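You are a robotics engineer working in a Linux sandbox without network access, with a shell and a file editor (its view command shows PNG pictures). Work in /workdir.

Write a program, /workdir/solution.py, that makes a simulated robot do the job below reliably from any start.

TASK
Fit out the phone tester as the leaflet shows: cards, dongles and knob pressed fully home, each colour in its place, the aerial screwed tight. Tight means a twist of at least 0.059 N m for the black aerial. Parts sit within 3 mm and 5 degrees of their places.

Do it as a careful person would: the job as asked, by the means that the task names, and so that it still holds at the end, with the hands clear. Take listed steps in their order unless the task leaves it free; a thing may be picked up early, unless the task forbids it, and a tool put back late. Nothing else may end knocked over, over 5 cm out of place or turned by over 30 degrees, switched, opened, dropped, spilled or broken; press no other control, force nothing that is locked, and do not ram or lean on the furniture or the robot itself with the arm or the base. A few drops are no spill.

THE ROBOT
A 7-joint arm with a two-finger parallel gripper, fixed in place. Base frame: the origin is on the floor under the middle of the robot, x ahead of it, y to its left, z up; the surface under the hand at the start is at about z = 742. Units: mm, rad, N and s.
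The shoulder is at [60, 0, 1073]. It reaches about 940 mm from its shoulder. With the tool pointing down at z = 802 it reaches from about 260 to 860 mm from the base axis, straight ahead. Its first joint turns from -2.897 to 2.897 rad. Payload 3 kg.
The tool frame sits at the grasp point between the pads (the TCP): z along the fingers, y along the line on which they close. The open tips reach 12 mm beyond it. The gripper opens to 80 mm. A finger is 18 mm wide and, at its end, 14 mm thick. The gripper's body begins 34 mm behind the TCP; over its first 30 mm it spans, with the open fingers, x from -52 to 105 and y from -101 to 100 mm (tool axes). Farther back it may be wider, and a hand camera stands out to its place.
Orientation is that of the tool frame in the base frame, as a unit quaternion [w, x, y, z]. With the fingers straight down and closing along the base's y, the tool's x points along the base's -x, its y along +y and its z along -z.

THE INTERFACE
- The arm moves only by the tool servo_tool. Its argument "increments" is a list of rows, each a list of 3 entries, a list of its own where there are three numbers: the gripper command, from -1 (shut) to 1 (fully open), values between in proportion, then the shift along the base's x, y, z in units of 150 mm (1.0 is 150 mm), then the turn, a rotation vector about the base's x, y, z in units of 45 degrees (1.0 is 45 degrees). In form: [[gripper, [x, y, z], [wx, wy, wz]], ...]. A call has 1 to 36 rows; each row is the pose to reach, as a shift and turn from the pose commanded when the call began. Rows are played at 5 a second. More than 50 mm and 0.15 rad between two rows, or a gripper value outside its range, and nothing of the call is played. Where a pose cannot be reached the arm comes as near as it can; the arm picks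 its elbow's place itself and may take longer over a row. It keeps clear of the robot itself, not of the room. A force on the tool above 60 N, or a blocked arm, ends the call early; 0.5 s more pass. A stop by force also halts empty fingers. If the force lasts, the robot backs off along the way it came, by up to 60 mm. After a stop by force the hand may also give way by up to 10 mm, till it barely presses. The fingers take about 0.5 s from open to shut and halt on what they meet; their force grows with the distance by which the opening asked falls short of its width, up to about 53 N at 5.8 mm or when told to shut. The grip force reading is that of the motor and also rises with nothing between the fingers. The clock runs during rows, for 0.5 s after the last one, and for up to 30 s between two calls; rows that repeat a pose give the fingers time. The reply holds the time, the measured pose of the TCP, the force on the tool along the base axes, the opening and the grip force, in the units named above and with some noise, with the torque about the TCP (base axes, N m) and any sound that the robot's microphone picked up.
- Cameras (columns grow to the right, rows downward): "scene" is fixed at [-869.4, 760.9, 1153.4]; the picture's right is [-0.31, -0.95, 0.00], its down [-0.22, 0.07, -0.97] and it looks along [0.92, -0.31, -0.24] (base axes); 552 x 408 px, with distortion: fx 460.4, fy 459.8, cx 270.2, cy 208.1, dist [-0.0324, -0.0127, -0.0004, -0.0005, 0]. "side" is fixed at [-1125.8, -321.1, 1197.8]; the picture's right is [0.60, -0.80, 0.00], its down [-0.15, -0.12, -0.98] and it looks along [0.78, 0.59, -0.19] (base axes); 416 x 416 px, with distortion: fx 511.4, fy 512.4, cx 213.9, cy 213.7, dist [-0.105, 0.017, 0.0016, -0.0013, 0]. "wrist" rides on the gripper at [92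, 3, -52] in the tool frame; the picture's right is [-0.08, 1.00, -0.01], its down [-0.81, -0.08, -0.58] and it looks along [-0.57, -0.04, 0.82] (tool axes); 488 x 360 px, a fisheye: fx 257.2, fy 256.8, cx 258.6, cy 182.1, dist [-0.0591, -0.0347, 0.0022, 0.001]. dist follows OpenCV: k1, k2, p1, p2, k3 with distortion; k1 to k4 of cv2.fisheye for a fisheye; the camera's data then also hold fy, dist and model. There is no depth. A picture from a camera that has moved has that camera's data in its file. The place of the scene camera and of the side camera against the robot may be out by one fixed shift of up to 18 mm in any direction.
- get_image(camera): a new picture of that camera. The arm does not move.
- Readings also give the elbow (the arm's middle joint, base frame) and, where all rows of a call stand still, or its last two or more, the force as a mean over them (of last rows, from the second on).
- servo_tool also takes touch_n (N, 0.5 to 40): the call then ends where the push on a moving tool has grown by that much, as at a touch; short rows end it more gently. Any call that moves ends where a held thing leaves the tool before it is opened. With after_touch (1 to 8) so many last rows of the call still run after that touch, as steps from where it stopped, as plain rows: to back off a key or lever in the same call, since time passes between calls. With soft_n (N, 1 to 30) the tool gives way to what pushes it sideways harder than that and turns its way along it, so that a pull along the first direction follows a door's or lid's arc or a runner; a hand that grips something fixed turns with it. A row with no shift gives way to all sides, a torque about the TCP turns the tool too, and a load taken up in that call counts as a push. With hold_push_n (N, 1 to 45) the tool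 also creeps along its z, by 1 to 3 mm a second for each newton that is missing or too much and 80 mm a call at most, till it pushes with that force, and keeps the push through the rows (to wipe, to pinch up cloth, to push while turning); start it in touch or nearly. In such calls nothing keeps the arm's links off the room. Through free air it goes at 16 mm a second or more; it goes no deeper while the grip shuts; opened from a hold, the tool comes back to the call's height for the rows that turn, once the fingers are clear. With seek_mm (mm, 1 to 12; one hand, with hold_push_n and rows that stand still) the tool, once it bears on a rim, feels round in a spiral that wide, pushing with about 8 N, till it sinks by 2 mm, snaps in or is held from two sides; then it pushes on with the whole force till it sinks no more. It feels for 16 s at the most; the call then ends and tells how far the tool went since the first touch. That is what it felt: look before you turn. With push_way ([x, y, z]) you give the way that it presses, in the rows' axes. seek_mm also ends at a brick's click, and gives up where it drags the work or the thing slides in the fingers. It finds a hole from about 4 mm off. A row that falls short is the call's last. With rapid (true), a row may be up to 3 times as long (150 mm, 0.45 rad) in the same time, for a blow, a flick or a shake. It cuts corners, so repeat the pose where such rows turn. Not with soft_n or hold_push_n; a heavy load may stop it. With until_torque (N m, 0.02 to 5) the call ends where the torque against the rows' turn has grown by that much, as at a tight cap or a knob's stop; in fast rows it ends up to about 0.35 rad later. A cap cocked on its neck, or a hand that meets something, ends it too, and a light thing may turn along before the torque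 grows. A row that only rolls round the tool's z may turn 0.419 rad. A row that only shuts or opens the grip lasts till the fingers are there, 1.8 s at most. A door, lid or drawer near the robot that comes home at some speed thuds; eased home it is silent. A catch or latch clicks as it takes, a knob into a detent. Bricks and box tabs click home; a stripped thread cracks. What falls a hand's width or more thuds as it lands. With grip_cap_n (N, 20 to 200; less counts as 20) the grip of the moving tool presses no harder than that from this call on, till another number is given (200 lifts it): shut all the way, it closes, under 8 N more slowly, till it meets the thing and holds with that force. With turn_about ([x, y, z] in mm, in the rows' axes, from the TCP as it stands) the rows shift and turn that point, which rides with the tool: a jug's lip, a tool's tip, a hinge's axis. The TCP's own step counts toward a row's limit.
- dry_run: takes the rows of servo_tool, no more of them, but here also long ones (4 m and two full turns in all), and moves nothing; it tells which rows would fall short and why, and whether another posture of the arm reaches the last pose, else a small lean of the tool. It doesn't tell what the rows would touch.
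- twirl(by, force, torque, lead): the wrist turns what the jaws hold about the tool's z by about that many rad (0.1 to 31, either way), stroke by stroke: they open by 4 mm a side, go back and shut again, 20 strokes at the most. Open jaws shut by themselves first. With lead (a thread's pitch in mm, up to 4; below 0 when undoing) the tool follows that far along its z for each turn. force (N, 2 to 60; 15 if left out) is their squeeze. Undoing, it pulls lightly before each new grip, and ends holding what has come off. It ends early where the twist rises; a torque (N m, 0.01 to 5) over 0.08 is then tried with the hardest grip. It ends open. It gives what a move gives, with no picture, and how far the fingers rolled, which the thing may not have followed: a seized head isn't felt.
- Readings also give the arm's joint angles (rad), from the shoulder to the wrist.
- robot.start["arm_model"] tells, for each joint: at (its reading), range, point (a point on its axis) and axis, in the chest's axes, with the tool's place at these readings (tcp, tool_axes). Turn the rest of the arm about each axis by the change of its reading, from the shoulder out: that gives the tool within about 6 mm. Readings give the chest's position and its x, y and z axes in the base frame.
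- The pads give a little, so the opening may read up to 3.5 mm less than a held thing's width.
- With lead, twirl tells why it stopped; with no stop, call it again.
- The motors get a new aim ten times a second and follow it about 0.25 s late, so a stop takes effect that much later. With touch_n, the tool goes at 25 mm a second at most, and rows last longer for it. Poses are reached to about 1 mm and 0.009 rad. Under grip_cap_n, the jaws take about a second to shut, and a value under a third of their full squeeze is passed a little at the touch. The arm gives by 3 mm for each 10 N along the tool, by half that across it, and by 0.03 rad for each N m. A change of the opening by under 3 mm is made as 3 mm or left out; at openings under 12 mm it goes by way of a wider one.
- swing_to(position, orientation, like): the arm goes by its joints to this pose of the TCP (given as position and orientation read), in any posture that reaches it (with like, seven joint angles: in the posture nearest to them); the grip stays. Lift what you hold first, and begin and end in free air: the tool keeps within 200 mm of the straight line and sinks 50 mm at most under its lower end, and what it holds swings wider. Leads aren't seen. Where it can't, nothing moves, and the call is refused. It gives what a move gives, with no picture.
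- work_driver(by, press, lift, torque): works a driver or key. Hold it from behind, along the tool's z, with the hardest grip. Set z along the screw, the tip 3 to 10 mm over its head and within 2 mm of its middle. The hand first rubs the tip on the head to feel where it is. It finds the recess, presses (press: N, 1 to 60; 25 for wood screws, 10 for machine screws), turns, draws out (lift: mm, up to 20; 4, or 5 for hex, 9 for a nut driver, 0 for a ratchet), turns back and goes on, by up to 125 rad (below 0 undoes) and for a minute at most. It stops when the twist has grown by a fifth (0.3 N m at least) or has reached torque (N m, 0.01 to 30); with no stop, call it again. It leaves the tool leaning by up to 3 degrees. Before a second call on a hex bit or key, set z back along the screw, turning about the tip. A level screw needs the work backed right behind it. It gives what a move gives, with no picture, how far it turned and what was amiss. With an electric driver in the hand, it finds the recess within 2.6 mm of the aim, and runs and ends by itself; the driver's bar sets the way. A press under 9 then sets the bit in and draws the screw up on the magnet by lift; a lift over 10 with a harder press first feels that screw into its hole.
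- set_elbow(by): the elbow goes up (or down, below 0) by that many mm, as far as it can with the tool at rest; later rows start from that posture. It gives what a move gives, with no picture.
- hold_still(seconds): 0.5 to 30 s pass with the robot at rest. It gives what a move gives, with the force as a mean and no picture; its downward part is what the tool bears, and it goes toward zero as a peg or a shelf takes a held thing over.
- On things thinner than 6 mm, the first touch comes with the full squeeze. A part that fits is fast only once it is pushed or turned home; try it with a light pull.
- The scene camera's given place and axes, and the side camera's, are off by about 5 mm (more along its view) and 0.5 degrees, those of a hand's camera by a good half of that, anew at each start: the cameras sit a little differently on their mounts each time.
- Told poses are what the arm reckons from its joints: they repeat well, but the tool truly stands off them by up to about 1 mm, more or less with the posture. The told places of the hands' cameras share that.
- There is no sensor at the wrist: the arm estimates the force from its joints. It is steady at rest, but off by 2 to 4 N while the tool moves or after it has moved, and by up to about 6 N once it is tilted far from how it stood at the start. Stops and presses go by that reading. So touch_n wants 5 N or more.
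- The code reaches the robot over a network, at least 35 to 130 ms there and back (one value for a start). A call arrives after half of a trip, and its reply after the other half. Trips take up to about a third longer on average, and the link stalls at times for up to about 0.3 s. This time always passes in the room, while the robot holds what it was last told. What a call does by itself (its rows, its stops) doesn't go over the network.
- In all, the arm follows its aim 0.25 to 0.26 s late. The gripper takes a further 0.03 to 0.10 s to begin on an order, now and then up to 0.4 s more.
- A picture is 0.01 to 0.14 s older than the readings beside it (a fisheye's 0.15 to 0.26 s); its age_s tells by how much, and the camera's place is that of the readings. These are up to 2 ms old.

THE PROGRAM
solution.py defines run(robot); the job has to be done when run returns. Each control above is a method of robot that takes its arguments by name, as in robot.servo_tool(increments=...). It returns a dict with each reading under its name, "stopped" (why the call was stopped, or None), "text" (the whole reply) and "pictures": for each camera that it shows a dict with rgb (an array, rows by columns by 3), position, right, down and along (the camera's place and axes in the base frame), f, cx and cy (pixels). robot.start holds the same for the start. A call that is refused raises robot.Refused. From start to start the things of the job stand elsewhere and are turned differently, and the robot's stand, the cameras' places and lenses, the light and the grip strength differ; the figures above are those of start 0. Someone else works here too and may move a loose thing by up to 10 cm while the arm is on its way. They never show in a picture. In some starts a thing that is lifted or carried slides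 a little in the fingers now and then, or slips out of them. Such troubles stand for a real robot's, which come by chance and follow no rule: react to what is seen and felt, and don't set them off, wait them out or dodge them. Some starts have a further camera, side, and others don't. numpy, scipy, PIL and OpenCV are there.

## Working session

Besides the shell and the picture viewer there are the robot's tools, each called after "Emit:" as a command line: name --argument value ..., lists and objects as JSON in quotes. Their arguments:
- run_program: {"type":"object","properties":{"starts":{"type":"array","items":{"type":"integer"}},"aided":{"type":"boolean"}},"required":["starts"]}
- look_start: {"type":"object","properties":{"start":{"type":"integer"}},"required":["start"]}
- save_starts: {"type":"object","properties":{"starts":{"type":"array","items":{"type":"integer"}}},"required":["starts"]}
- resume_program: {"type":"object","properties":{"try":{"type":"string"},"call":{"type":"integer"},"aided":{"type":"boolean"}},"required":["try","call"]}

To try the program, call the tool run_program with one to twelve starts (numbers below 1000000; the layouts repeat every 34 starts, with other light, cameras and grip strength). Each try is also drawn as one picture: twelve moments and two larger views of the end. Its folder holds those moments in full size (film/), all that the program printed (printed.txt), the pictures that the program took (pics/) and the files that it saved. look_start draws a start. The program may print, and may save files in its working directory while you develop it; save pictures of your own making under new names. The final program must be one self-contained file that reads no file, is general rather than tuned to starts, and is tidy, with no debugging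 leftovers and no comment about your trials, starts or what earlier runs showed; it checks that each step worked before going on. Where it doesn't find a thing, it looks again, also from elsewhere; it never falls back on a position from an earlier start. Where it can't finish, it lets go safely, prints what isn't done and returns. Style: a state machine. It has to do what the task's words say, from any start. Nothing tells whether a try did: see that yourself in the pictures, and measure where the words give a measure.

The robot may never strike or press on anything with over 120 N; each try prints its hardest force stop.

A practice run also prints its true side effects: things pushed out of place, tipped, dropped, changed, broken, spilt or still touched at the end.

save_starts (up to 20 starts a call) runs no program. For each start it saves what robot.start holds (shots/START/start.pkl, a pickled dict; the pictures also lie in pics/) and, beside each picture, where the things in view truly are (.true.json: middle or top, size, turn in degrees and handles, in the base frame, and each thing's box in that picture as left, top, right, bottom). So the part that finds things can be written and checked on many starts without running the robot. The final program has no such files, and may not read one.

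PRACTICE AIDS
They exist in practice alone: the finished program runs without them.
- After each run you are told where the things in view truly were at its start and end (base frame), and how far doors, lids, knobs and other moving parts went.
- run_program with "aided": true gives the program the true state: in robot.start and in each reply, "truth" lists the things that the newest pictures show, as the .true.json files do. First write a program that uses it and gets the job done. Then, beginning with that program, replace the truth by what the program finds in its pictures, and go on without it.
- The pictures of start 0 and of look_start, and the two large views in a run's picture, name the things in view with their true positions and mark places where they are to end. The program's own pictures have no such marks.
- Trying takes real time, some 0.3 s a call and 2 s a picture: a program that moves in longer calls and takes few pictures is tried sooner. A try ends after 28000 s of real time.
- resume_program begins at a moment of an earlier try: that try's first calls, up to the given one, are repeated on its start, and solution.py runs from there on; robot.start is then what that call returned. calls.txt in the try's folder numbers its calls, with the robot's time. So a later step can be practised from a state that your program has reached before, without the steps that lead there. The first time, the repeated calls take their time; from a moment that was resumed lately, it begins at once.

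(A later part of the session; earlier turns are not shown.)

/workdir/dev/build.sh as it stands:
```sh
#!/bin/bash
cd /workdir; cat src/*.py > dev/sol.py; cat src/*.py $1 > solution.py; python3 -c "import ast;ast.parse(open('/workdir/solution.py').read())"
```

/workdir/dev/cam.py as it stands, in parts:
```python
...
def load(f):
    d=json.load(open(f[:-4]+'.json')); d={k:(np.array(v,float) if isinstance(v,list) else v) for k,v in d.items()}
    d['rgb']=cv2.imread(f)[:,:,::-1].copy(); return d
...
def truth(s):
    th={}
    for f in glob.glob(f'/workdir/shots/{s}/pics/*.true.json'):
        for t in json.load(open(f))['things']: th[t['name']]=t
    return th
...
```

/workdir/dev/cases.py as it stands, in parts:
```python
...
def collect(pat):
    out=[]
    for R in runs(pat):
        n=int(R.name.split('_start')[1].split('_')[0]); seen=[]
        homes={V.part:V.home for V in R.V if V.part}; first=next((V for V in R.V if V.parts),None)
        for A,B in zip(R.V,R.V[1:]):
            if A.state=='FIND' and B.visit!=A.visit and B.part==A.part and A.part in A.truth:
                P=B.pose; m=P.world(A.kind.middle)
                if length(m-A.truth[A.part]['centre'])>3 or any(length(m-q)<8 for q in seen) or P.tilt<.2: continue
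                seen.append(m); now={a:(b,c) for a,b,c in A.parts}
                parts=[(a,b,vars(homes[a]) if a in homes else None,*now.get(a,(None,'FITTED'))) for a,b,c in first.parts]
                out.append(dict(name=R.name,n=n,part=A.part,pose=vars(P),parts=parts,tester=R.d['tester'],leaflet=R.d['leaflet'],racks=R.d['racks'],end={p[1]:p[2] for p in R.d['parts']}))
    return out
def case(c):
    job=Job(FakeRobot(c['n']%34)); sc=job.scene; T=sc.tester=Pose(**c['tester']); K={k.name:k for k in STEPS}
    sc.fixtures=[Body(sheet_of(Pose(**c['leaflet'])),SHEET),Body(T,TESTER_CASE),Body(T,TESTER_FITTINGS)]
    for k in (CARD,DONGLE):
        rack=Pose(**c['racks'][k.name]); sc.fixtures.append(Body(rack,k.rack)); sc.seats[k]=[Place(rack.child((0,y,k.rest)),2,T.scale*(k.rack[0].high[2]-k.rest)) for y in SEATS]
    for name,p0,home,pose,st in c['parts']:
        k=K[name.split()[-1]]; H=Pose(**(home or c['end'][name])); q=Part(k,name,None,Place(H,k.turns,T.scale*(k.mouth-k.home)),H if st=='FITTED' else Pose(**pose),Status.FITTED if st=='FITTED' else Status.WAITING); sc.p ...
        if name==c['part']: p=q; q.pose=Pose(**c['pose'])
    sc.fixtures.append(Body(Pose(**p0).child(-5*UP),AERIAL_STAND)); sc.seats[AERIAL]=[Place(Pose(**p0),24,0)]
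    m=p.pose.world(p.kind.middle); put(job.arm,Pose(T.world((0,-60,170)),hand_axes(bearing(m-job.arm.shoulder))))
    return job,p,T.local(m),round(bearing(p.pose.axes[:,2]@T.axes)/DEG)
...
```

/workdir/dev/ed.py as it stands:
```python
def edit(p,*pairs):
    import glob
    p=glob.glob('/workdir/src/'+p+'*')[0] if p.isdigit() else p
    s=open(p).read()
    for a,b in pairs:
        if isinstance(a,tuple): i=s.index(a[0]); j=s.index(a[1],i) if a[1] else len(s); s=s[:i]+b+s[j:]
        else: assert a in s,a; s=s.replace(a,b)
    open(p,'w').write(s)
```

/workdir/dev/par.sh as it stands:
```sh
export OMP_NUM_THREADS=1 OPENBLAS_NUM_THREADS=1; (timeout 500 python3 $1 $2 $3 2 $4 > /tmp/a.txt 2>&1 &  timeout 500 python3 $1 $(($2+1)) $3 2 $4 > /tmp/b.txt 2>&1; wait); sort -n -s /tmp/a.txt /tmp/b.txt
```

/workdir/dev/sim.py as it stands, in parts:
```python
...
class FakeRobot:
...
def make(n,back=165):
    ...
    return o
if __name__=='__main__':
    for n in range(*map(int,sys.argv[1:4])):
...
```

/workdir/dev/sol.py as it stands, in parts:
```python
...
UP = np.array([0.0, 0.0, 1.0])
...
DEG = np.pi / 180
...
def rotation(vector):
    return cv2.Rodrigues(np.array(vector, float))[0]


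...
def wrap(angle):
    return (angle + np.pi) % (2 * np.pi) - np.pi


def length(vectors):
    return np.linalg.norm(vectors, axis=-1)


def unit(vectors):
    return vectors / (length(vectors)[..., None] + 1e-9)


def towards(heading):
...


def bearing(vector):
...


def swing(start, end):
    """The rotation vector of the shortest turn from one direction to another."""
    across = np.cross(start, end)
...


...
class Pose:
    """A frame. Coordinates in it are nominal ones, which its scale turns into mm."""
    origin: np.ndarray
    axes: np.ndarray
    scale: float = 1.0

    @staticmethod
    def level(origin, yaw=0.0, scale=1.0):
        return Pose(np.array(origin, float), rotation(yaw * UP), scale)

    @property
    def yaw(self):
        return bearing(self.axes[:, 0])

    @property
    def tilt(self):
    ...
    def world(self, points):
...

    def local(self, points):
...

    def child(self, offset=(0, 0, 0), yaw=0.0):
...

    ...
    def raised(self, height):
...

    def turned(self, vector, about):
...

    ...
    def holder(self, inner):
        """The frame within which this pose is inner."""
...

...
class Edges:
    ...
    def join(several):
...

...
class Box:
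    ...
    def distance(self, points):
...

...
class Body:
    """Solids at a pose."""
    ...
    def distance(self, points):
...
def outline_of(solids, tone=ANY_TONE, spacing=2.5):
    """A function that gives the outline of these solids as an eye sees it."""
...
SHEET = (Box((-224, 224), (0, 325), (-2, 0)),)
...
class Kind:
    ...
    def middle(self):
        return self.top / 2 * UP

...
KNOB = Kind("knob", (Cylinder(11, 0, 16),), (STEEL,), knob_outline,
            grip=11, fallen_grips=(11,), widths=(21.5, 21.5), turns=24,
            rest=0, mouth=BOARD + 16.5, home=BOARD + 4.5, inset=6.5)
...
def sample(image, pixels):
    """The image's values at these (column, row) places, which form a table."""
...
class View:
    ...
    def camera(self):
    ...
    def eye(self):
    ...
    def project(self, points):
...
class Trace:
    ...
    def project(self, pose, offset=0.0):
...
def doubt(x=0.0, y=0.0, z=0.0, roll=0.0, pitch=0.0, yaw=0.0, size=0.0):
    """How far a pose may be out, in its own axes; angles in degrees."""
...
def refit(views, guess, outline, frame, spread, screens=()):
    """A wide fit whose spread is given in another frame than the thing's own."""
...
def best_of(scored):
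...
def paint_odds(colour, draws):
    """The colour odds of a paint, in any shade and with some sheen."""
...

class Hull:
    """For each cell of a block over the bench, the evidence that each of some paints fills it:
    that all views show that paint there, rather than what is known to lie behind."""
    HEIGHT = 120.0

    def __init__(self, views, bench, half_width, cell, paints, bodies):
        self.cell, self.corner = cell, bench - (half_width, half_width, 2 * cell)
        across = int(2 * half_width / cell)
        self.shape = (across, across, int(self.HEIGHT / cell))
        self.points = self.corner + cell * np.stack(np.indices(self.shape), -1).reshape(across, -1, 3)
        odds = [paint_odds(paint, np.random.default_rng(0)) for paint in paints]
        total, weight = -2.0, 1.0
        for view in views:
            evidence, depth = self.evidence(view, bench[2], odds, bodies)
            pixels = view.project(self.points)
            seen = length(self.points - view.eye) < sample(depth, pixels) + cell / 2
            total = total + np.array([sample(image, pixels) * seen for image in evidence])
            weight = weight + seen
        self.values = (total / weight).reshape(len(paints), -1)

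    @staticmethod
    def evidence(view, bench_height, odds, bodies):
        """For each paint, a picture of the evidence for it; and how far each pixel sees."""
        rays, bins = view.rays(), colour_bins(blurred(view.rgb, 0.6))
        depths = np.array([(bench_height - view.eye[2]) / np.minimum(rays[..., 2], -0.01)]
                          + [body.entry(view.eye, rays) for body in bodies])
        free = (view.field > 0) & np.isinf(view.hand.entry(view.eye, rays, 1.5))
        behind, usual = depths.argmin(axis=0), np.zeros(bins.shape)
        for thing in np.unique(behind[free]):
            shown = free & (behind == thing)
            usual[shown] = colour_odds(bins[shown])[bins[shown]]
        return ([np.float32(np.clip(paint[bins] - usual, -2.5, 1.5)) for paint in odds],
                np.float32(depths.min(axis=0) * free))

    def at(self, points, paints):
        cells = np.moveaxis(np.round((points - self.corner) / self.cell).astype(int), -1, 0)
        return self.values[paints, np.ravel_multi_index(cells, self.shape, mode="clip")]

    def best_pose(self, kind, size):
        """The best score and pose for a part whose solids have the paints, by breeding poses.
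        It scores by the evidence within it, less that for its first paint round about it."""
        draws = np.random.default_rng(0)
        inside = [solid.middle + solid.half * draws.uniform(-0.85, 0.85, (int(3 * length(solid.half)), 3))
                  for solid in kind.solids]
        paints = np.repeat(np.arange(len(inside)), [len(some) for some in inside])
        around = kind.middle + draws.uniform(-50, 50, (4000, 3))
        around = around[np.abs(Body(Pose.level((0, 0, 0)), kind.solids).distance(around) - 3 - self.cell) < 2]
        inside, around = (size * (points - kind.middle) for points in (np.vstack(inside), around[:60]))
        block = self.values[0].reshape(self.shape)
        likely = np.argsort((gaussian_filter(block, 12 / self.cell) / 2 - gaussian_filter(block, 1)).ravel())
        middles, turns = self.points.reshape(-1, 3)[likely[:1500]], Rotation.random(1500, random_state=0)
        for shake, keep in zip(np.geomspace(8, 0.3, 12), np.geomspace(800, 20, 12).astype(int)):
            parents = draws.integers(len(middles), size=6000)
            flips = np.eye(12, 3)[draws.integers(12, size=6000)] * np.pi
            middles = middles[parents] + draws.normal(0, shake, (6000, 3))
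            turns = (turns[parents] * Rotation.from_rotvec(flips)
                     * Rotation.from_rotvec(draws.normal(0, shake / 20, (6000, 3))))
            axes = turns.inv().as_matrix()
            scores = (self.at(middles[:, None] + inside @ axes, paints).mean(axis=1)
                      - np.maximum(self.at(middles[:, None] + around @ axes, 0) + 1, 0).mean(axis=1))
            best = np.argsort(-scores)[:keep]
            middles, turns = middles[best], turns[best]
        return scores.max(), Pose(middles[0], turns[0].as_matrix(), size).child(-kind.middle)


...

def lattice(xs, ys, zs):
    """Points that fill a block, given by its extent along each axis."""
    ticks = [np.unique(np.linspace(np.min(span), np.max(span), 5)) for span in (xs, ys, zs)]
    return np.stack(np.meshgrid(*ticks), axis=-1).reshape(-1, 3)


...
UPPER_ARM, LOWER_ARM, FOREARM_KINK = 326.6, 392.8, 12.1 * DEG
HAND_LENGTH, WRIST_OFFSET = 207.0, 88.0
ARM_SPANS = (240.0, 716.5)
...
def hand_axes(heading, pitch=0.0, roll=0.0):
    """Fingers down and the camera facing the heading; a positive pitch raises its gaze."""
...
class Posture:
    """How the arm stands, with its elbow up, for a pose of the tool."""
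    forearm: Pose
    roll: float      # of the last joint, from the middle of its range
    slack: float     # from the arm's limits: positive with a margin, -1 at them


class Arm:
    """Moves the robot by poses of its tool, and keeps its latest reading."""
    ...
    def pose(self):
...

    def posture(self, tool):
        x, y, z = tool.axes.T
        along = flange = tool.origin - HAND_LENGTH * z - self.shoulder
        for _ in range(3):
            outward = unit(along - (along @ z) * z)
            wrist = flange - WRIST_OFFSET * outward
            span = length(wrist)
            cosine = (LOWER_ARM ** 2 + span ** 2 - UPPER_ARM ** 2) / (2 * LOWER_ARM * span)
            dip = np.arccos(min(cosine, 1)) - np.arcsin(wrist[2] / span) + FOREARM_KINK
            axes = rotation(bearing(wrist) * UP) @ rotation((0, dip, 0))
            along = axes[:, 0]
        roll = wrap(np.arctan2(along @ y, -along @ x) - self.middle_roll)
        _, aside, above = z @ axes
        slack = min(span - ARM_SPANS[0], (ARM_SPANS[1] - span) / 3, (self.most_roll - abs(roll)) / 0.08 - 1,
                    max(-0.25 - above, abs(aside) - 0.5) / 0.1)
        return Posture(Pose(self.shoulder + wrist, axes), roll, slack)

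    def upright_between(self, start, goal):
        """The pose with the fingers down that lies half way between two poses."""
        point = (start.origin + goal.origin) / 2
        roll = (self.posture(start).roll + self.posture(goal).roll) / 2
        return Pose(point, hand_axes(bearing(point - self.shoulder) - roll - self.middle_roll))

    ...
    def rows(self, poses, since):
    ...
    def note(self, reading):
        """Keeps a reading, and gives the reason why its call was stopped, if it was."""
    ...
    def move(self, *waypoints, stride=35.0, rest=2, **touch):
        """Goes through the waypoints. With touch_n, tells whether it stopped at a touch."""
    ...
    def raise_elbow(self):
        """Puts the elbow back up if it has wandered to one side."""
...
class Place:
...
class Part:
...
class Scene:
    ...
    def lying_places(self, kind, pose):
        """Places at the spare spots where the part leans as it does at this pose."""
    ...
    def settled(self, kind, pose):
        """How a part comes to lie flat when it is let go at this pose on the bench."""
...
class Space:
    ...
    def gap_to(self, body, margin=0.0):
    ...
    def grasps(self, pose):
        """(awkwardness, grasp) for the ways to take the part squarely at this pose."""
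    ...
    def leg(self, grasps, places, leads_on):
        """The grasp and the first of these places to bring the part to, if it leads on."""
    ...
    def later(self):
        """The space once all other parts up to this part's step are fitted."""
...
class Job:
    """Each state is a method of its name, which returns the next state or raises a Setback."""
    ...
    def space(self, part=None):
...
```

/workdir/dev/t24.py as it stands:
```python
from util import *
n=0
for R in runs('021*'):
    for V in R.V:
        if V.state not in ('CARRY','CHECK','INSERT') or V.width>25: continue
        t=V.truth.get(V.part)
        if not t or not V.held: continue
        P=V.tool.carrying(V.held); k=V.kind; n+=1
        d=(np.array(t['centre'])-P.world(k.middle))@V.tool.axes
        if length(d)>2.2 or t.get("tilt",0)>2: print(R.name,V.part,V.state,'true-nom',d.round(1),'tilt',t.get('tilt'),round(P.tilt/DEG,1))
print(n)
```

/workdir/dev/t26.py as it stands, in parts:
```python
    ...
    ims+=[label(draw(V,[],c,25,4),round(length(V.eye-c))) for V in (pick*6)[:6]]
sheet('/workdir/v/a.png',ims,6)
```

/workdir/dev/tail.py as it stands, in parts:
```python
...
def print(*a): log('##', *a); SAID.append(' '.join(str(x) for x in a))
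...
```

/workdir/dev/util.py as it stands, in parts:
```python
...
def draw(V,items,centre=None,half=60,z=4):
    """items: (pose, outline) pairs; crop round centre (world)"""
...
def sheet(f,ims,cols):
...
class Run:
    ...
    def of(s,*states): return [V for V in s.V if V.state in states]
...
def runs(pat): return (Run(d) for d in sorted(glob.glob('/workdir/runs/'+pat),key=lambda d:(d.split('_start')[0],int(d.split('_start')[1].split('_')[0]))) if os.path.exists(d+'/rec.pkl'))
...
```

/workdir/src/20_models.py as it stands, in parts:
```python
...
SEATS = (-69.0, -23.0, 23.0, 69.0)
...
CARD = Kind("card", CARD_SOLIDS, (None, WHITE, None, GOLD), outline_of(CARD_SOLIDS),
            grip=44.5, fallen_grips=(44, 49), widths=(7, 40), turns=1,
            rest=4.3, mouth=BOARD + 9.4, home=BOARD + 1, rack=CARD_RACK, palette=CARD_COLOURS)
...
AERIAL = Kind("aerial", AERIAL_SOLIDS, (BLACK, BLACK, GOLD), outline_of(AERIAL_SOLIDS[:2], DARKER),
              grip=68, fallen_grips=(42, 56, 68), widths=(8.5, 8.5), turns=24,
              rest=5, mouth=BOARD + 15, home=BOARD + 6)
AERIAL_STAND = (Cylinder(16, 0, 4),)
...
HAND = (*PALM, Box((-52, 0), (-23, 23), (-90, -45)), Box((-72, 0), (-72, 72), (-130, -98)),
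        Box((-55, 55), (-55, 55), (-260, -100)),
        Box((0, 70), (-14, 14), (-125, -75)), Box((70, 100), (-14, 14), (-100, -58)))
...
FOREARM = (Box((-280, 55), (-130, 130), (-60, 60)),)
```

```bash
cd /workdir/dev; cat > t28.py <<'E'
from cases import *
C=pickle.load(open('cases.pkl','rb')); job,p,u,h=case(C[2]); sp=job.space(p); L=sp.later(); sc=job.scene
pit=lambda g:round(np.arctan2(-g.held.axes[0,2],-g.held.axes[2,2])/DEG)
G={}
for pl in list(sc.lying_places(p.kind,p.pose))[48:]:
    for c,g in L.grasps(sc.settled(p.kind,pl.pose)): G[pit(g),round(g.held.local(np.zeros(3))[2]/5)]=g
print(sorted(G))
for a,g in sorted(G.items()):
  if -71<a[0]<46:
    for s in sc.seats[CARD][::3]:
      for t in (0,np.pi):
        tool=s.pose.child(yaw=t).holder(g.held); po=job.arm.posture(tool)
        print(a,[int(x) for x in (po.slack,L.gap_to(Body(tool,HAND),1.5),L.gap_to(Body(tool,L.camera),18),L.gap_to(Body(po.forearm,FOREARM)))],round(po.roll,1),end='; ')
    print()
E
python3 t28.py 2>&1 | cut -c1-600
```

```text
[(-90, 9), (-90, 10), (-85, 9), (-85, 10), (-80, 9), (-80, 10), (-75, 9), (-75, 10), (-70, 9), (-70, 10), (-65, 9), (-65, 10), (-60, 9), (-60, 10), (40, 9), (40, 10), (45, 9), (45, 10), (50, 9), (50, 10), (55, 9), (55, 10), (60, 9), (60, 10), (65, 9), (65, 10), (70, 9), (70, 10), (75, 9), (75, 10), (80, 9), (80, 10), (85, 9), (85, 10), (90, 9), (90, 10)]
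(-70, 9) [-3, 14, 25, 25] 0.8; (-70, 9) [-23, -8, 25, 25] 0.7; (-70, 9) [-4, -8, 25, 25] 0.9; (-70, 9) [-71, 14, 25, -18] 0.7; 
(-70, 10) [-3, 20, 25, 25] 0.8; (-70, 10) [-23, -3, 25, 25] 0.7; (-70, 10) [-4, -3, 25, 25] 0.9; (-70, 10) [-71, 16, 25, -18] 0.7; 
(-65, 9) [-3, 21, 25, 25] 0.8; (-65, 9) [-18, -3, 25, 25] 0.7; (-65, 9) [-4, -3, 25, 25] 0.9; (-65, 9) [-66, 19, 25, -4] 0.7; 
(-65, 10) [-3, 25, 25, 25] 0.8; (-65, 10) [-18, 1, 25, 25] 0.7; (-65, 10) [-4, 1, 25, 25] 0.9; (-65, 10) [-65, 22, 25, -2] 0.7; 
(-60, 9) [-3, 25, 25, 25] 0.9; (-60, 9) [-13, 1, 25, 25] 0.7; (-60, 9) [-4, 1, 25, 25] 0.9; (-60, 9) [-60, 24, 25, 12] 0.7; 
(-60, 10) [-3, 25, 25, 25] 0.9; (-60, 10) [-12, 4, 25, 25] 0.7; (-60, 10) [-4, 5, 25, 25] 0.9; (-60, 10) [-60, 25, 25, 14] 0.7; 
(40, 9) [-4, 25, 17, 25] -2.2; (40, 9) [4, 3, -8, 25] -2.4; (40, 9) [-4, 3, -8, 25] -2.2; (40, 9) [-36, 21, 17, 25] -2.4; 
(40, 10) [-4, 25, 22, 25] -2.2; (40, 10) [4, 9, -2, 25] -2.4; (40, 10) [-4, 5, -2, 25] -2.2; (40, 10) [-36, 24, 22, 25] -2.4; 
(45, 9) [-4, 19, 8, 25] -2.2; (45, 9) [4, -3, -15, 25] -2.4; (45, 9) [-4, -3, -15, 25] -2.4; (45, 9) [-42, 19, 8, 25] -2.4; 
(45, 10) [-4, 24, 13, 25] -2.2; (45, 10) [4, 0, -11, 25] -2.4; (45, 10) [-4, 0, -11, 25] -2.4; (45, 10) [-42, 24, 13, 25] -2.4; 
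```

```bash
cd /workdir/dev; cat > exp3.py <<'E'


def run(robot):
    import pickle
    arm = Arm(robot); out = []
    b = bearing(arm.pose.origin - arm.shoulder)
    for r in (480, 600, 720):
        P = arm.shoulder + r * towards(b); P[2] = 742 + 200
        for a in (0, 15, 30, 45, 60, -30):
            up = Pose(P, hand_axes(b + a * DEG))
            try:
                arm.move(up); arm.raise_elbow()
                for lean in (25, 45, 55):
                    since = arm.pose; p0 = np.arccos(-since.axes[2, 2])
                    arm.note(robot.servo_tool(increments=arm.rows([Pose(P, hand_axes(b + a * DEG, p)) for p in np.linspace(p0, lean * DEG, 6)], since)))
                    out.append((r, a, lean, vars(arm.pose), arm.reading['joint angles'], arm.reading['elbow'], any(k.startswith('out of') for k in arm.reading)))
                since = arm.pose
                arm.note(robot.servo_tool(increments=arm.rows([Pose(P, hand_axes(b + a * DEG, p)) for p in np.linspace(55 * DEG, 0, 12)], since)))
                out.append((r, a, 0, vars(arm.pose), arm.reading['joint angles'], arm.reading['elbow'], False))
            except Exception as e: print(r, a, str(e)[:50])
    pickle.dump(out, open('probe.pkl', 'wb'))
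E
./build.sh dev/exp3.py
```

```text
(no output)
```

Emit:
run_program --starts '[1]' --aided true

```text
start 1: the program ran to its end; ended at 188 s after 91 calls; force stops 0; side effects: none; picture: runs/022_start1/film.png
truly, at the start (base frame, mm): green test card middle [296.0, 708.0, 763.0], turned -104.0 degrees; red test card middle [262.0, 568.0, 763.0], turned 76.0 degrees; black test card middle [284.0, 661.0, 763.0], turned 76.0 degrees; blue test card middle [273.0, 615.0, 763.0], turned 76.0 degrees; yellow dongle middle [655.0, 621.0, 766.0], turned -104.0 degrees; orange dongle middle [644.0, 575.0, 766.0], turned 76.0 degrees; white dongle middle [622.0, 481.0, 766.0], turned 76.0 degrees; purple dongle middle [633.0, 528.0, 766.0], turned -104.0 degrees; black aerial middle [463.0, 476.0, 779.0], turned 2.0 degrees; silver knob middle [594.0, 396.0, 742.0], turned -43.0 degrees
truly, at the end (base frame, mm): green test card middle [296.0, 708.0, 763.0], turned -104.0 degrees; red test card middle [262.0, 568.0, 763.0], turned 76.0 degrees; black test card middle [284.0, 661.0, 763.0], turned 76.0 degrees; blue test card middle [273.0, 615.0, 763.0], turned 76.0 degrees; yellow dongle middle [655.0, 621.0, 766.0], turned -104.0 degrees; orange dongle middle [644.0, 575.0, 766.0], turned 76.0 degrees; white dongle middle [622.0, 481.0, 766.0], turned 76.0 degrees; purple dongle middle [633.0, 528.0, 766.0], turned -104.0 degrees; black aerial middle [463.0, 476.0, 779.0], turned 2.0 degrees; silver knob middle [594.0, 396.0, 742.0], turned -43.0 degrees; duster middle [804.0, 512.0, 754.0], its own corners [[839.0, 515.0, 734.0], [797.0, 600.0, 735.0], [845.0, 575.0, 754.0], [807.0, 407.0, 734.0]], 19% lying open
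480 0 row 1 steps farther than a row can; nothing moved
```

```bash
cd /workdir/dev; cat > t29.py <<'E'
from sim import *
arm=Job(FakeRobot(1)).arm; o=pickle.load(open(glob.glob('../runs/022*/probe.pkl')[0],'rb'))
for r,a,l,P,q,el,short in o:
    P=Pose(**P); po=arm.posture(P); _,aside,above=P.axes[:,2]@po.forearm.axes
    if l==25: print('\n',r,a,end=': ')
    print(f"{'SHORT'*short} s{aside:.1f} u{above:.1f} q5 {q[4]:.1f} d7 {wrap(q[6]-po.roll+.785):.1f} el{po.forearm.local(el)[1]:.0f}" if l else f"el{po.forearm.local(el)[1]:.0f}",end=' |')
E
python3 t29.py
```

```text
 480 0:  s-0.0 u-0.0 q5 -0.0 d7 -0.6 el-4 | s-0.0 u0.1 q5 -0.0 d7 -3.1 el0 |SHORT s0.0 u0.1 q5 -0.0 d7 -3.1 el2 |
 480 15:  s0.1 u-0.1 q5 0.6 d7 0.5 el5 | s0.1 u0.2 q5 2.3 d7 0.3 el-5 | s0.2 u0.3 q5 2.6 d7 0.0 el-6 |el0 |
 480 30:  s0.2 u-0.2 q5 0.8 d7 0.1 el0 | s0.3 u0.1 q5 1.8 d7 0.1 el-4 | s0.4 u0.3 q5 2.1 d7 0.0 el-6 |el0 |
 480 45:  s0.3 u-0.3 q5 0.8 d7 0.0 el-1 | s0.5 u-0.0 q5 1.5 d7 0.0 el-2 | s0.7 u0.1 q5 1.7 d7 0.0 el-3 |el-0 |
 480 60:  s0.4 u-0.4 q5 0.8 d7 0.0 el0 | s0.7 u-0.2 q5 1.2 d7 0.0 el-1 | s0.8 u-0.1 q5 1.4 d7 0.0 el2 |el0 |
 480 -30:  s-0.2 u-0.2 q5 -0.8 d7 -0.1 el-0 | s-0.3 u0.1 q5 -0.5 d7 -1.0 el194 | s-0.4 u0.3 q5 -0.4 d7 -1.1 el265 |el2 |
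 600 0:  s0.0 u-0.2 q5 -0.4 d7 0.4 el-46 | s-0.0 u0.4 q5 -0.7 d7 -2.4 el57 |SHORT s0.0 u0.1 q5 -0.0 d7 -3.1 el3 |el4 |
 600 15:  s0.1 u-0.2 q5 0.3 d7 0.2 el-15 | s0.1 u0.2 q5 0.7 d7 1.6 el-148 | s0.2 u0.3 q5 0.0 d7 2.1 el-154 |el-26 |
 600 30:  s0.2 u-0.3 q5 0.3 d7 0.3 el-42 | s0.3 u0.1 q5 0.9 d7 0.6 el-150 | s0.4 u0.2 q5 0.8 d7 0.6 el-242 |el-20 |
 600 45:  s0.3 u-0.4 q5 0.5 d7 0.2 el-37 | s0.5 u-0.1 q5 1.2 d7 0.1 el-65 | s0.6 u0.1 q5 1.5 d7 0.0 el-82 |el-24 |
 600 60:  s0.4 u-0.5 q5 0.5 d7 0.1 el-42 | s0.7 u-0.3 q5 1.0 d7 0.1 el-62 | s0.8 u-0.1 q5 1.2 d7 0.1 el-76 |el-28 |
 600 -30:  s-0.2 u-0.3 q5 -0.6 d7 -0.1 el4 | s-0.3 u0.1 q5 -1.6 d7 -0.1 el23 | s-0.4 u0.2 q5 -0.2 d7 -1.2 el221 |el39 |
 720 0:  s-0.0 u-0.3 q5 0.3 d7 -0.2 el35 | s0.0 u0.2 q5 0.4 d7 2.7 el1 | s-0.0 u0.0 q5 0.3 d7 2.8 el-32 |el43 |
 720 15:  s0.1 u-0.4 q5 0.5 d7 -0.1 el26 | s0.2 u0.1 q5 1.0 d7 1.1 el-50 | s0.1 u0.2 q5 0.8 d7 1.0 el-186 |el45 |
 720 30:  s0.2 u-0.4 q5 0.6 d7 -0.1 el21 | s0.4 u-0.0 q5 1.2 d7 0.2 el-22 | s0.4 u0.1 q5 1.7 d7 0.1 el-43 |el37 |
 720 45:  s0.3 u-0.5 q5 0.6 d7 -0.0 el4 | s0.5 u-0.2 q5 1.1 d7 0.1 el-22 | s0.6 u-0.0 q5 1.4 d7 0.1 el-36 |el28 |
 720 60:  s0.4 u-0.6 q5 0.6 d7 0.0 el0 | s0.6 u-0.4 q5 0.9 d7 0.1 el-23 | s0.8 u-0.2 q5 1.1 d7 0.1 el-34 |el20 |
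 720 -30:  s-0.2 u-0.4 q5 0.2 d7 -0.4 el89 | s-0.4 u-0.0 q5 0.1 d7 -1.2 el148 | s-0.4 u0.1 q5 0.2 d7 -1.4 el185 |el50 |
```

```bash
cd /workdir/dev
python3 - <<'E'
from ed import edit
edit('50',(("    def posture(self","    def upright_between"),'''    def forearm(self, tool, roughly):
        """The forearm's pose, given roughly its direction, toward which the wrist is bent."""
        z = tool.axes[:, 2]
        wrist = tool.origin - HAND_LENGTH * z - WRIST_OFFSET * unit(roughly - (roughly @ z) * z)
        reach = wrist - self.shoulder
        cosine = (LOWER_ARM ** 2 + reach @ reach - UPPER_ARM ** 2) / (2 * LOWER_ARM * length(reach))
        dip = np.arccos(min(cosine, 1)) - np.arcsin(unit(reach)[2]) + FOREARM_KINK
        return Pose(wrist, rotation(bearing(reach) * UP) @ rotation((0, dip, 0)))

    def posture(self, tool):
        x, y, z = tool.axes.T
        straight = self.forearm(tool, tool.origin - self.shoulder + 200 * UP)
        forearm = self.forearm(tool, self.forearm(tool, straight.axes[:, 0]).axes[:, 0])
        outward = rotation(swing(-UP, z)) @ towards(bearing(forearm.origin - self.shoulder))
        roll, bent = (np.arctan2(way @ y, -way @ x) for way in (outward, forearm.axes[:, 0]))
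        roll, added = wrap(roll - self.middle_roll), np.clip(wrap(bent - roll), -1.1, 1.1)
        span = length(forearm.origin - self.shoulder)
        slack = min(span - ARM_SPANS[0], (ARM_SPANS[1] - span) / 3,
                    (self.most_roll - max(abs(roll), abs(roll + added))) / 0.08 - 1,
                    (0.45 - z @ straight.axes[:, 2]) / 0.1)
        return Posture(forearm, roll, slack)

'''),
("    roll: float      # of the last joint, from the middle of its range","    roll: float      # of the last joint from the middle of its range, but for the tool's lean"))
E
./build.sh dev/tail.py; cat > t29.py <<'E'
from sim import *
arm=Job(FakeRobot(1)).arm; o=pickle.load(open(glob.glob('../runs/022*/probe.pkl')[0],'rb'))
print([(r,a,l,short,round(float(arm.posture(Pose(**P)).slack),1)) for r,a,l,P,q,el,short in o if l>40 and a in(0,30)])
E
python3 t29.py; bash par.sh cases.py 0 30
```

```text
[(480, 0, 45, False, -0.7), (480, 0, 55, True, -0.9), (480, 30, 45, False, 1.4), (480, 30, 55, False, -0.7), (600, 0, 45, False, 0.6), (600, 0, 55, True, -0.9), (600, 30, 45, False, 2.5), (600, 30, 55, False, 0.3), (720, 0, 45, False, 2.4), (720, 0, 55, False, 0.0), (720, 30, 45, False, 4.0), (720, 30, 55, False, 1.9)]
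0 3 dongle [140  18   5] 143 (91, 7) 706 w47,b3 :-93E>lie :-70E 17
1 0 dongle [-52 -17  34] 72 (91, 87) 672 w14,b1 :91E>lie :-70E 11
2 1 card [-127  -52    3] 6 (86, 1) 641 :drag :drag :drag :drag :drag :drag :drag 359
3 1 dongle [318  84   7] 5 (93, 30) 958 FAIL   4
4 1 knob [ 105 -112   12] 1 (86, 28) 674 :-60 2
5 1 aerial [ -56 -132    6] 146 (91, 35) 577 w11,b5 :-91E>lie :-60 14
7 2 dongle [128 -23   6] -15 (90, 1) 736 w22,b3 :-75E>lie :50E 18
9 2 aerial [  19 -112    7] 49 (91, 55) 582 w10,b2 :106E>lie :-70 15
11 4 dongle [ 13 -81   5] -177 (91, 8) 555 :drag w49,b4 :92E>lie :-65E 37
13 5 card [-74   7  38] 19 (103, 4) 591 w61,b3 :-123E>lie :-60E 28
15 5 dongle [137 -19   5] 66 (92, 4) 651 w50,b4 :-94E>lie :-60E 18
17 9 card [-191  -42   34] 179 (47, 47) 607 :25 2
19 9 dongle [116 -94   5] -64 (90, 13) 699 w49,b4 :-89E>lie :40E 18
21 9 aerial [  68 -141    6] -71 (91, 56) 644 :-65 1
23 13 card [-38   9  37] -15 (107, 0) 638 w39,b4 :-107E>lie :-75E>rest w46,b11 black card:119E>lie black card:45E 36
25 13 aerial [ 49 -21  32] 77 (92, 38) 516 FAIL   15
27 22 dongle [124 -51   5] -121 (92, 7) 752 :drag w53,b4 :-180E>lie :-60E 39
29 22 dongle [139 -23  18] 152 (116, 28) 761 w24,b5 :105E>lie :40E 21
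```

```bash
cd /workdir/dev; python3 t28.py 2>&1 | cut -c1-200 | grep '^(-60\|^(40\|^(35'; python3 - <<'E'
from cases import *
C=pickle.load(open('cases.pkl','rb')); job,p,u,h=case(C[2]); print(job.scene.tester.local(job.arm.shoulder))
E
```

```text
(-60, 9) [-9, 25, 25, 25] -2.5; (-60, 9) [-13, 1, 25, 25] 0.7; (-60, 9) [-9, 1, 25, 25] -2.4; (-60, 9) [-60, 24, 25, 12] 0.7; 
(-60, 10) [-9, 25, 25, 25] -2.5; (-60, 10) [-12, 4, 25, 25] 0.7; (-60, 10) [-9, 5, 25, 25] -2.4; (-60, 10) [-60, 25, 25, 14] 0.7; 
(40, 9) [-1, 25, 17, 25] 0.7; (40, 9) [4, 3, -8, 25] -2.4; (40, 9) [1, 3, -8, 25] 0.7; (40, 9) [-36, 21, 17, 25] -2.4; 
(40, 10) [0, 25, 22, 25] 0.7; (40, 10) [4, 9, -2, 25] -2.4; (40, 10) [1, 5, -2, 25] 0.7; (40, 10) [-36, 24, 22, 25] -2.4; 
[-241.15 -659.23  324.1 ]
```

```bash
cd /workdir/dev
python3 - <<'E'
from ed import edit
edit('50',("(0.45 - z @ straight.axes[:, 2]) / 0.1","(0.5 - z @ straight.axes[:, 2]) / 0.04"))
edit('60',("range(sides), np.arange(-90, 91, 5) * DEG","range(sides), np.arange(-90, 91, 5 if stands else 2.5) * DEG"))
E
./build.sh dev/tail.py; cat > t30.py <<'E'
from sim import *
for n in range(*map(int,sys.argv[1:4])):
    job=make(n); sc=job.scene; o=[]
    for k in (1,5):
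        p=sc.parts[k]; L=job.space(p).later(); P=sc.settled(p.kind,p.pose.turned((1,0,0),p.pose.origin)); c=0
        for pl in list(sc.lying_places(p.kind,P))[48:84]:
            if c<3 and L.gap_to(Body(pl.pose.raised(4),p.kind.solids))>3: c+=bool(L.leg(L.grasps(sc.settled(p.kind,pl.pose)),sc.seats[p.kind],lambda _:1))
        o.append(c)
    print(n,o,flush=True)
E
bash par.sh t30.py 0 34 | tr '\n' ' '
```

```text
0 [3, 3] 1 [3, 3] 2 [3, 3] 3 [3, 3] 4 [3, 3] 5 [3, 3] 6 [2, 3] 7 [3, 3] 8 [3, 3] 9 [3, 3] 10 [3, 3] 11 [3, 3] 12 [3, 3] 13 [3, 3] 14 [3, 3] 15 [3, 3] 16 [3, 3] 17 [3, 3] 18 [0, 3] 19 [3, 3] 20 [3, 3] 21 [3, 3] 22 [2, 3] 23 [3, 3] 24 [3, 3] 25 [3, 3] 26 [3, 3] 27 [3, 3] 28 [3, 3] 29 [2, 3] 30 [3, 3] 31 [3, 3] 32 [3, 3] 33 [3, 3] 
```

```bash
cd /workdir/dev; cat > fb.py <<'E'
# FIND benchmark: groups of recorded views per visit
from util import *
def visits(pat,most=2):
    for R in runs(pat):
        G={}; cnt=Counter()
        for V in R.of('FIND'): G.setdefault(V.visit,[]).append(V)
        for Vs in G.values():
            V=Vs[0]; t=next((W.truth[V.part] for W in Vs if V.part in W.truth),None)
            if not t or len(Vs)<6: continue
            c=np.array(t['centre'],float); key=V.part,tuple((c/10).round()); cnt[key]+=1
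            if cnt[key]>most: continue
            k=V.kind; part=Part(k,V.part,V.paints,Place(V.home,k.turns,k.mouth-k.home),V.pose)
            seats=[Place(R.racks[k.name].child((0,y,k.rest)),2,k.rack[0].high[2]-k.rest) for y in SEATS] if k.rack else []
            if k is AERIAL: seats=[Place(b.pose.child(5*UP),24,0) for b in V.bodies if b.solids is AERIAL_STAND]
            yield R,Vs,part,seats,c,t
def ground(R,p): return replace(R.tester,origin=np.append(p[:2],R.tester.origin[2]))
if __name__=='__main__':
    ims=[]
    want=[('021_start4','black card'),('021_start22','yellow dongle'),('021_start13','black card'),('021_start0','yellow dongle'),('021_start22','white dongle')]
    for R,Vs,part,seats,c,t in visits('021*',1):
        if (R.name,part.name) in want:
            print(R.name,part.name,R.tester.local(c),t['tilt']); ims+=[draw(V,[],c,50,2) for V in Vs[:6]]
    sheet('/workdir/v/a.png',ims,6)
E
python3 fb.py
```

```text
021_start0 yellow dongle [-51.65 -16.75  36.5 ] 90
021_start4 black card [-5.24 20.17 57.22] 25
021_start13 black card [-121.8    54.2    13.94] 118
021_start22 yellow dongle [165.4   50.35  31.5 ] 0
021_start22 white dongle [  80.5  -121.2     4.74] 90
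```

View /workdir/v/a.png

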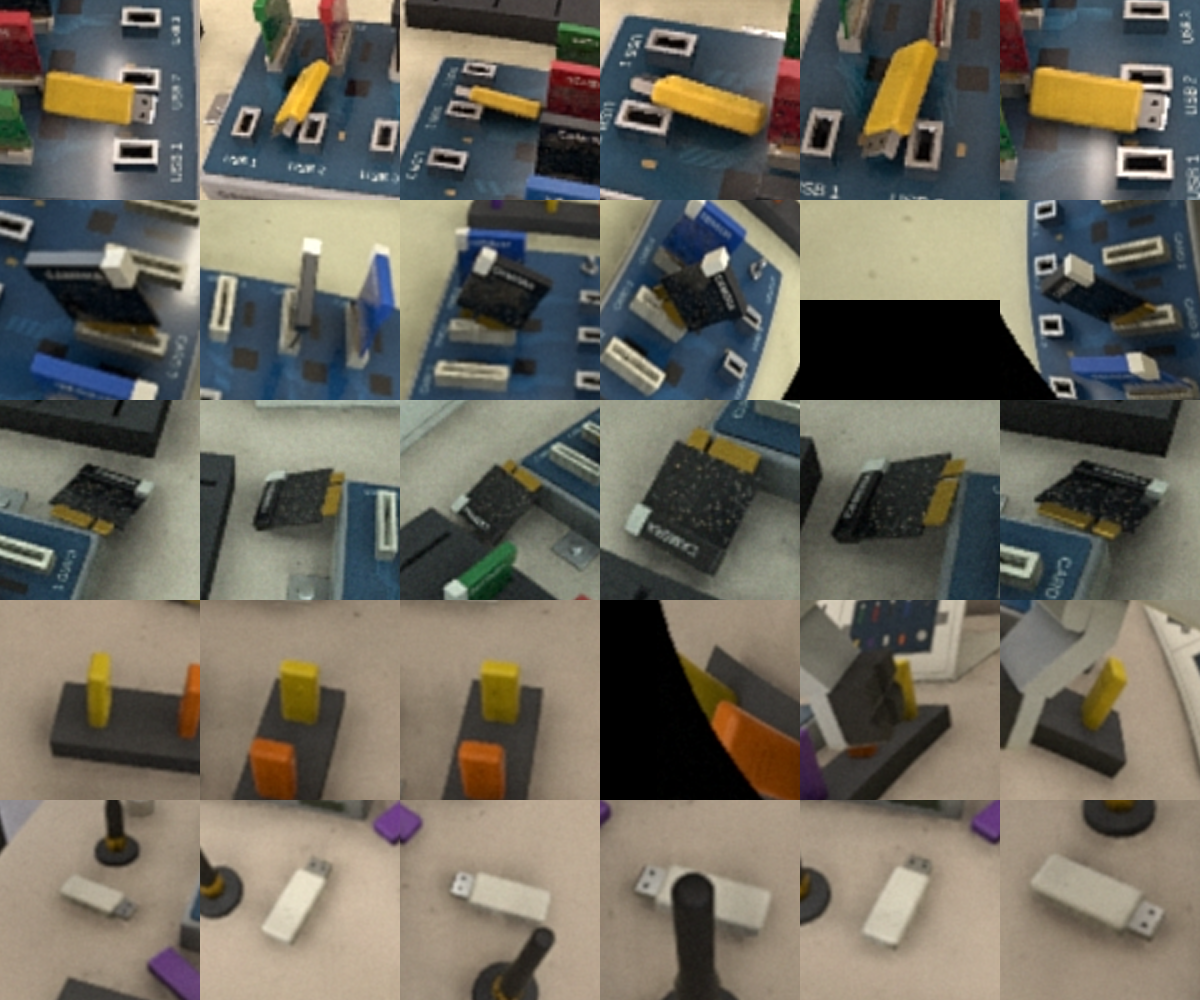

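```bash
cd /workdir/dev; python3 - <<'E'
from ed import edit
edit('40',(("class Hull:","    @staticmethod\n    def evidence"),'''class Hull:
    """The evidence that a part's paints fill points over the bench: that the views show those
    paints there, rather than what is known to lie behind. It is kept for a block of cells."""
    HEIGHT = 120.0

    def __init__(self, views, ground, half_width, part, bodies):
        self.kind, self.size, self.draws = part.kind, ground.scale, np.random.default_rng(0)
        odds = [paint_odds(paint, self.draws) for paint in part.paints]
        self.pictures = [(view, *self.evidence(view, ground.origin[2], odds, bodies)) for view in views]
        self.cell = 1 + half_width / 120
        self.corner = ground.origin - (half_width, half_width, 2 * self.cell)
        self.shape = (int(2 * half_width / self.cell),) * 2 + (int(self.HEIGHT / self.cell),)
        self.points = self.corner + self.cell * np.stack(np.indices(self.shape), -1).reshape(-1, 3)
        total, weight = self.weigh(self.points.reshape(self.shape[0], -1, 3))
        self.values = ((total - 2) / (weight + 1)).reshape(len(odds), -1)
        for sheet in (body for body in bodies if body.solids is SHEET):
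            self.rule_out(sheet.pose.local(self.points)[:, 2] < 6)
        inside = [solid.middle + solid.half * self.draws.uniform(-0.85, 0.85, (int(3 * length(solid.half)), 3))
                  for solid in self.kind.solids]
        self.inside = np.vstack(inside)
        self.paints = np.repeat(np.arange(len(inside)), [len(some) for some in inside])

    def weigh(self, points):
        """For a table of points: the summed evidence for each paint, and how many views see them."""
        total, weight = 0.0, 0.0
        for view, evidence, depth in self.pictures:
            pixels = view.project(points)
            seen = length(points - view.eye) < sample(depth, pixels) + self.cell / 2
            total = total + np.array([sample(image, pixels) * seen for image in evidence])
            weight = weight + seen
        return total, weight

    def match(self, pose):
        """The mean evidence for what is seen of the part at this pose."""
        total, weight = self.weigh(pose.world(self.inside)[None])
        return (total[self.paints, 0, np.arange(len(self.paints))].sum() - 40) / (weight.sum() + 20)

    def rule_out(self, cells):
        self.values[:, cells] = self.values.min()

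'''),
(("    def best_pose(self","def lattice"),'''    def take_best_pose(self):
        """Breeds the pose with the most evidence within the part and the least for its first
        paint round about it, and rules it out for the next time."""
        kind, draws = self.kind, self.draws
        around = kind.middle + draws.uniform(-50, 50, (4000, 3))
        around = around[np.abs(Body(Pose.level((0, 0, 0)), kind.solids).distance(around) - 3 - self.cell) < 2]
        inside, around = (self.size * (points - kind.middle) for points in (self.inside, around[:60]))
        block = self.values[0].reshape(self.shape)
        likely = np.argsort((gaussian_filter(block, 12 / self.cell) / 2 - gaussian_filter(block, 1)).ravel())
        middles, turns = self.points[likely[:1500]], Rotation.random(1500, random_state=0)
        for shake, keep in zip(np.geomspace(8, 0.3, 12), np.geomspace(800, 20, 12).astype(int)):
            parents = draws.integers(len(middles), size=6000)
            flips = np.eye(12, 3)[draws.integers(12, size=6000)] * np.pi
            middles = middles[parents] + draws.normal(0, shake, (6000, 3))
            turns = (turns[parents] * Rotation.from_rotvec(flips)
                     * Rotation.from_rotvec(draws.normal(0, shake / 20, (6000, 3))))
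            axes = turns.inv().as_matrix()
            scores = (self.at(middles[:, None] + inside @ axes, self.paints).mean(axis=1)
                      - np.maximum(self.at(middles[:, None] + around @ axes, 0) + 1, 0).mean(axis=1))
            best = np.argsort(-scores)[:keep]
            middles, turns = middles[best], turns[best]
        self.rule_out(length(self.points - middles[0]) < 0.5 * kind.top + 5)
        return Pose(middles[0], turns[0].as_matrix(), self.size).child(-kind.middle)


def find_part(views, ground, half_width, part, bodies, places):
    """The merit and the pose of a part that sits in one of these places, or lies in any way
    within so far of a spot on the bench."""
    kind, hull = part.kind, Hull(views, ground, half_width, part, bodies)

    def judged(pose, spread):
        found = refit(views, pose, outline_of(kind.solids), Pose.level(pose.world(kind.middle)), spread, bodies)
        NOTE.append((found.support, hull.match(found.pose), found.pose))
        return found.support + 0.3 * hull.match(found.pose), found.pose

    loose = doubt(1.2, 1.2, 1.2, 3, 3, 3)
    best = best_of(judged(hull.take_best_pose(), loose) for _ in range(3))
    flips = [best[1].turned(np.pi * axis, best[1].world(kind.middle)) for axis in (np.zeros(3), *best[1].axes.T)]
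    seated = [place.pose.child(yaw=turn) for place in places for turn in (0, np.pi)[:3 - min(kind.turns, 2)]]
    return best_of([best] + [judged(pose, loose) for pose in flips]
                   + [judged(pose, doubt(0.5, 0.5, 1.5, 1, 1)) for pose in seated])


NOTE = []
'''))
edit('20',("        return self.top / 2 * UP","        return (self.top + (len(self.solids) > 1) * self.solids[-1].high[2]) / 2 * UP"))
E
sed -i 's/p\.kind\.middle/p.kind.top\/2*UP/g; s/A\.kind\.middle/A.kind.top\/2*UP/g; s/k\.middle/k.top\/2*UP/g' tail.py cases.py t23.py t24.py
./build.sh dev/tail.py; cat > t31.py <<'E'
from fb import *
import sol
a,b,st=map(int,sys.argv[1:4]); out=[]
for i,(R,Vs,part,seats,c,t) in enumerate(visits(sys.argv[4],1)):
    if i<a or i>=b or (i-a)%st or part.kind is KNOB: continue
    B=Vs[0].bodies; k=part.kind; o=[]; err=lambda P:length(P.world(k.top/2*UP)-c)
    near=length(np.cross(Vs[4].camera.axes[:,2],c-Vs[4].eye))<30
    for vs,g,hw in [(Vs[:3],part.pose.origin,160)]+[(Vs[:6],c,65)]*int(near):
        sol.NOTE.clear(); m,P=find_part(vs,ground(R,g),hw,part,B,[part.home]+seats)
        N=[(s,h,err(Q)) for s,h,Q in sol.NOTE]; out.append((i,hw,N))
        good=max([(s+.3*h,s,h) for s,h,e in N if e<3],default=(0,0,0)); bad=max([(s+.3*h,s,h,e) for s,h,e in N if e>=3],default=(0,0,0,0))
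        o.append('e%.0f'%err(P)+'!'*int(err(P)>3)+' %.1f,%.1f/%.1f,%.1f,%d'%(*good[1:],*bad[1:]))
    print(i,R.name[9:],part.name[:3]+k.name[0],t['tilt'],' | '.join(o),flush=True)
E
bash par.sh t31.py 0 99 '02[01]*'
```

```text
0 3 orad 90 e1 0.9,0.8/0.8,0.6,10 | e1 0.9,0.8/0.8,0.7,10
1 7 purd 109 e1 0.9,0.8/0.8,0.3,9 | e1 0.9,0.7/0.8,0.2,9
2 23 grec 5 e1 0.8,0.3/0.7,-0.7,4 | e1 0.8,0.3/0.6,-0.5,6
3 23 redc 5 e0 0.8,-0.6/0.7,-1.1,187
4 0 yeld 90 e1 0.9,0.3/0.9,0.0,10 | e1 0.9,0.3/0.9,0.0,10
6 0 aera 0 e1 0.9,0.9/0.5,0.1,5 | e1 0.9,0.9/0.5,0.1,6
7 1 bluc 86 e1 0.9,0.7/0.9,0.5,9 | e1 0.9,0.6/0.7,0.4,9
8 1 yeld 90 e306! 0.0,0.0/0.6,-0.1,306 | e0 0.9,0.6/0.7,0.6,13
10 1 aera 91 e1 0.9,0.8/0.6,0.1,3 | e1 0.9,0.9/0.3,-1.8,118
11 2 bluc 110 e1 0.8,0.5/0.5,-0.3,9 | e1 0.8,0.6/0.5,-0.0,8
12 2 purd 90 e1 0.6,1.0/0.6,0.6,6 | e1 0.8,1.2/0.6,0.8,9
14 2 aera 91 e1 0.9,0.9/0.6,-0.0,10 | e1 0.9,1.1/0.5,0.4,11
15 4 blac 25 e232! 0.0,0.0/0.6,0.0,231
16 4 redc 86 e1 0.8,0.5/0.7,-0.2,8 | e1 0.9,0.3/0.7,-0.3,8
17 4 orad 90 e2 0.8,1.1/0.7,0.5,9 | e1 0.7,1.1/0.6,0.5,9
18 4 whid 0 e1 0.9,0.1/0.8,-0.4,10 | e1 0.9,0.1/0.8,-0.4,9
20 4 aera 91 e1 0.9,0.7/0.7,0.8,14 | e0 0.9,0.8/0.6,1.0,13
21 4 aera 0 e0 0.9,0.5/0.5,-0.1,9 | e0 0.9,0.7/0.3,-0.0,10
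22 5 redc 103 e2 0.9,0.3/0.8,-0.8,9 | e1 0.9,0.3/0.7,-0.8,9
23 5 grec 1 e1 0.8,0.4/0.6,0.4,7 | e1 0.8,0.4/0.5,0.5,6
24 5 yeld 0 e1 0.8,0.5/0.7,0.4,10 | e1 0.8,0.4/0.7,0.3,10
25 5 yeld 90 e2 0.9,0.7/0.8,0.6,10 | e1 0.8,0.7/0.7,0.5,10
26 5 orad 90 e4! 0.0,0.0/0.8,0.8,4 | e3! 0.0,0.0/0.7,0.7,3
28 5 aera 94 e1 0.9,1.0/0.7,0.7,10 | e1 0.8,1.1/0.6,1.1,12
29 9 bluc 46 e1 0.9,-0.3/0.7,-1.2,8 | e1 0.8,-0.2/0.5,-0.7,10
30 9 yeld 90 e1 0.8,0.0/0.7,-0.5,8 | e2 0.9,0.3/0.8,-0.2,9
31 9 whid 0 e1 0.9,0.3/0.7,-0.0,9 | e2 0.9,0.3/0.7,0.0,9
32 9 orad 90 e1 0.9,0.7/0.8,0.2,10 | e2 0.8,0.3/0.7,-0.2,10
33 9 aera 27 e0 0.9,0.3/0.4,-0.2,10 | e0 0.9,0.3/0.4,-0.2,10
34 9 aera 91 e0 0.9,1.0/0.7,0.3,6 | e0 0.9,1.1/0.6,0.4,6
35 13 bluc 107 e1 0.9,0.6/0.7,-0.2,8 | e1 0.9,0.6/0.6,-0.3,9
36 13 blac 118 e1 0.9,1.1/0.7,0.7,8 | e1 0.9,1.1/0.7,0.8,7
37 13 grec 49 e1 0.8,-0.1/0.6,-1.0,10 | e1 0.9,-0.1/0.6,-1.0,8
38 13 redc 1 e1 0.8,-0.0/0.6,-0.3,16 | e1 0.9,0.1/0.6,-0.2,11
39 13 aera 91 e0 0.8,0.8/0.6,-0.3,10 | e0 0.8,1.0/0.5,-0.7,11
40 22 redc 86 e2 0.9,-0.0/0.4,-0.6,32 | e2 0.9,-0.1/0.6,-0.7,28
41 22 yeld 0 e193! 0.9,-1.0/0.7,0.4,192
42 22 purd 90 e2 0.8,1.2/0.6,0.4,12 | e1 0.8,1.3/0.7,0.6,11
43 22 whid 90 e3 0.7,0.6/1.0,-1.7,209 | e3! 0.5,0.6/0.6,0.6,3
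```

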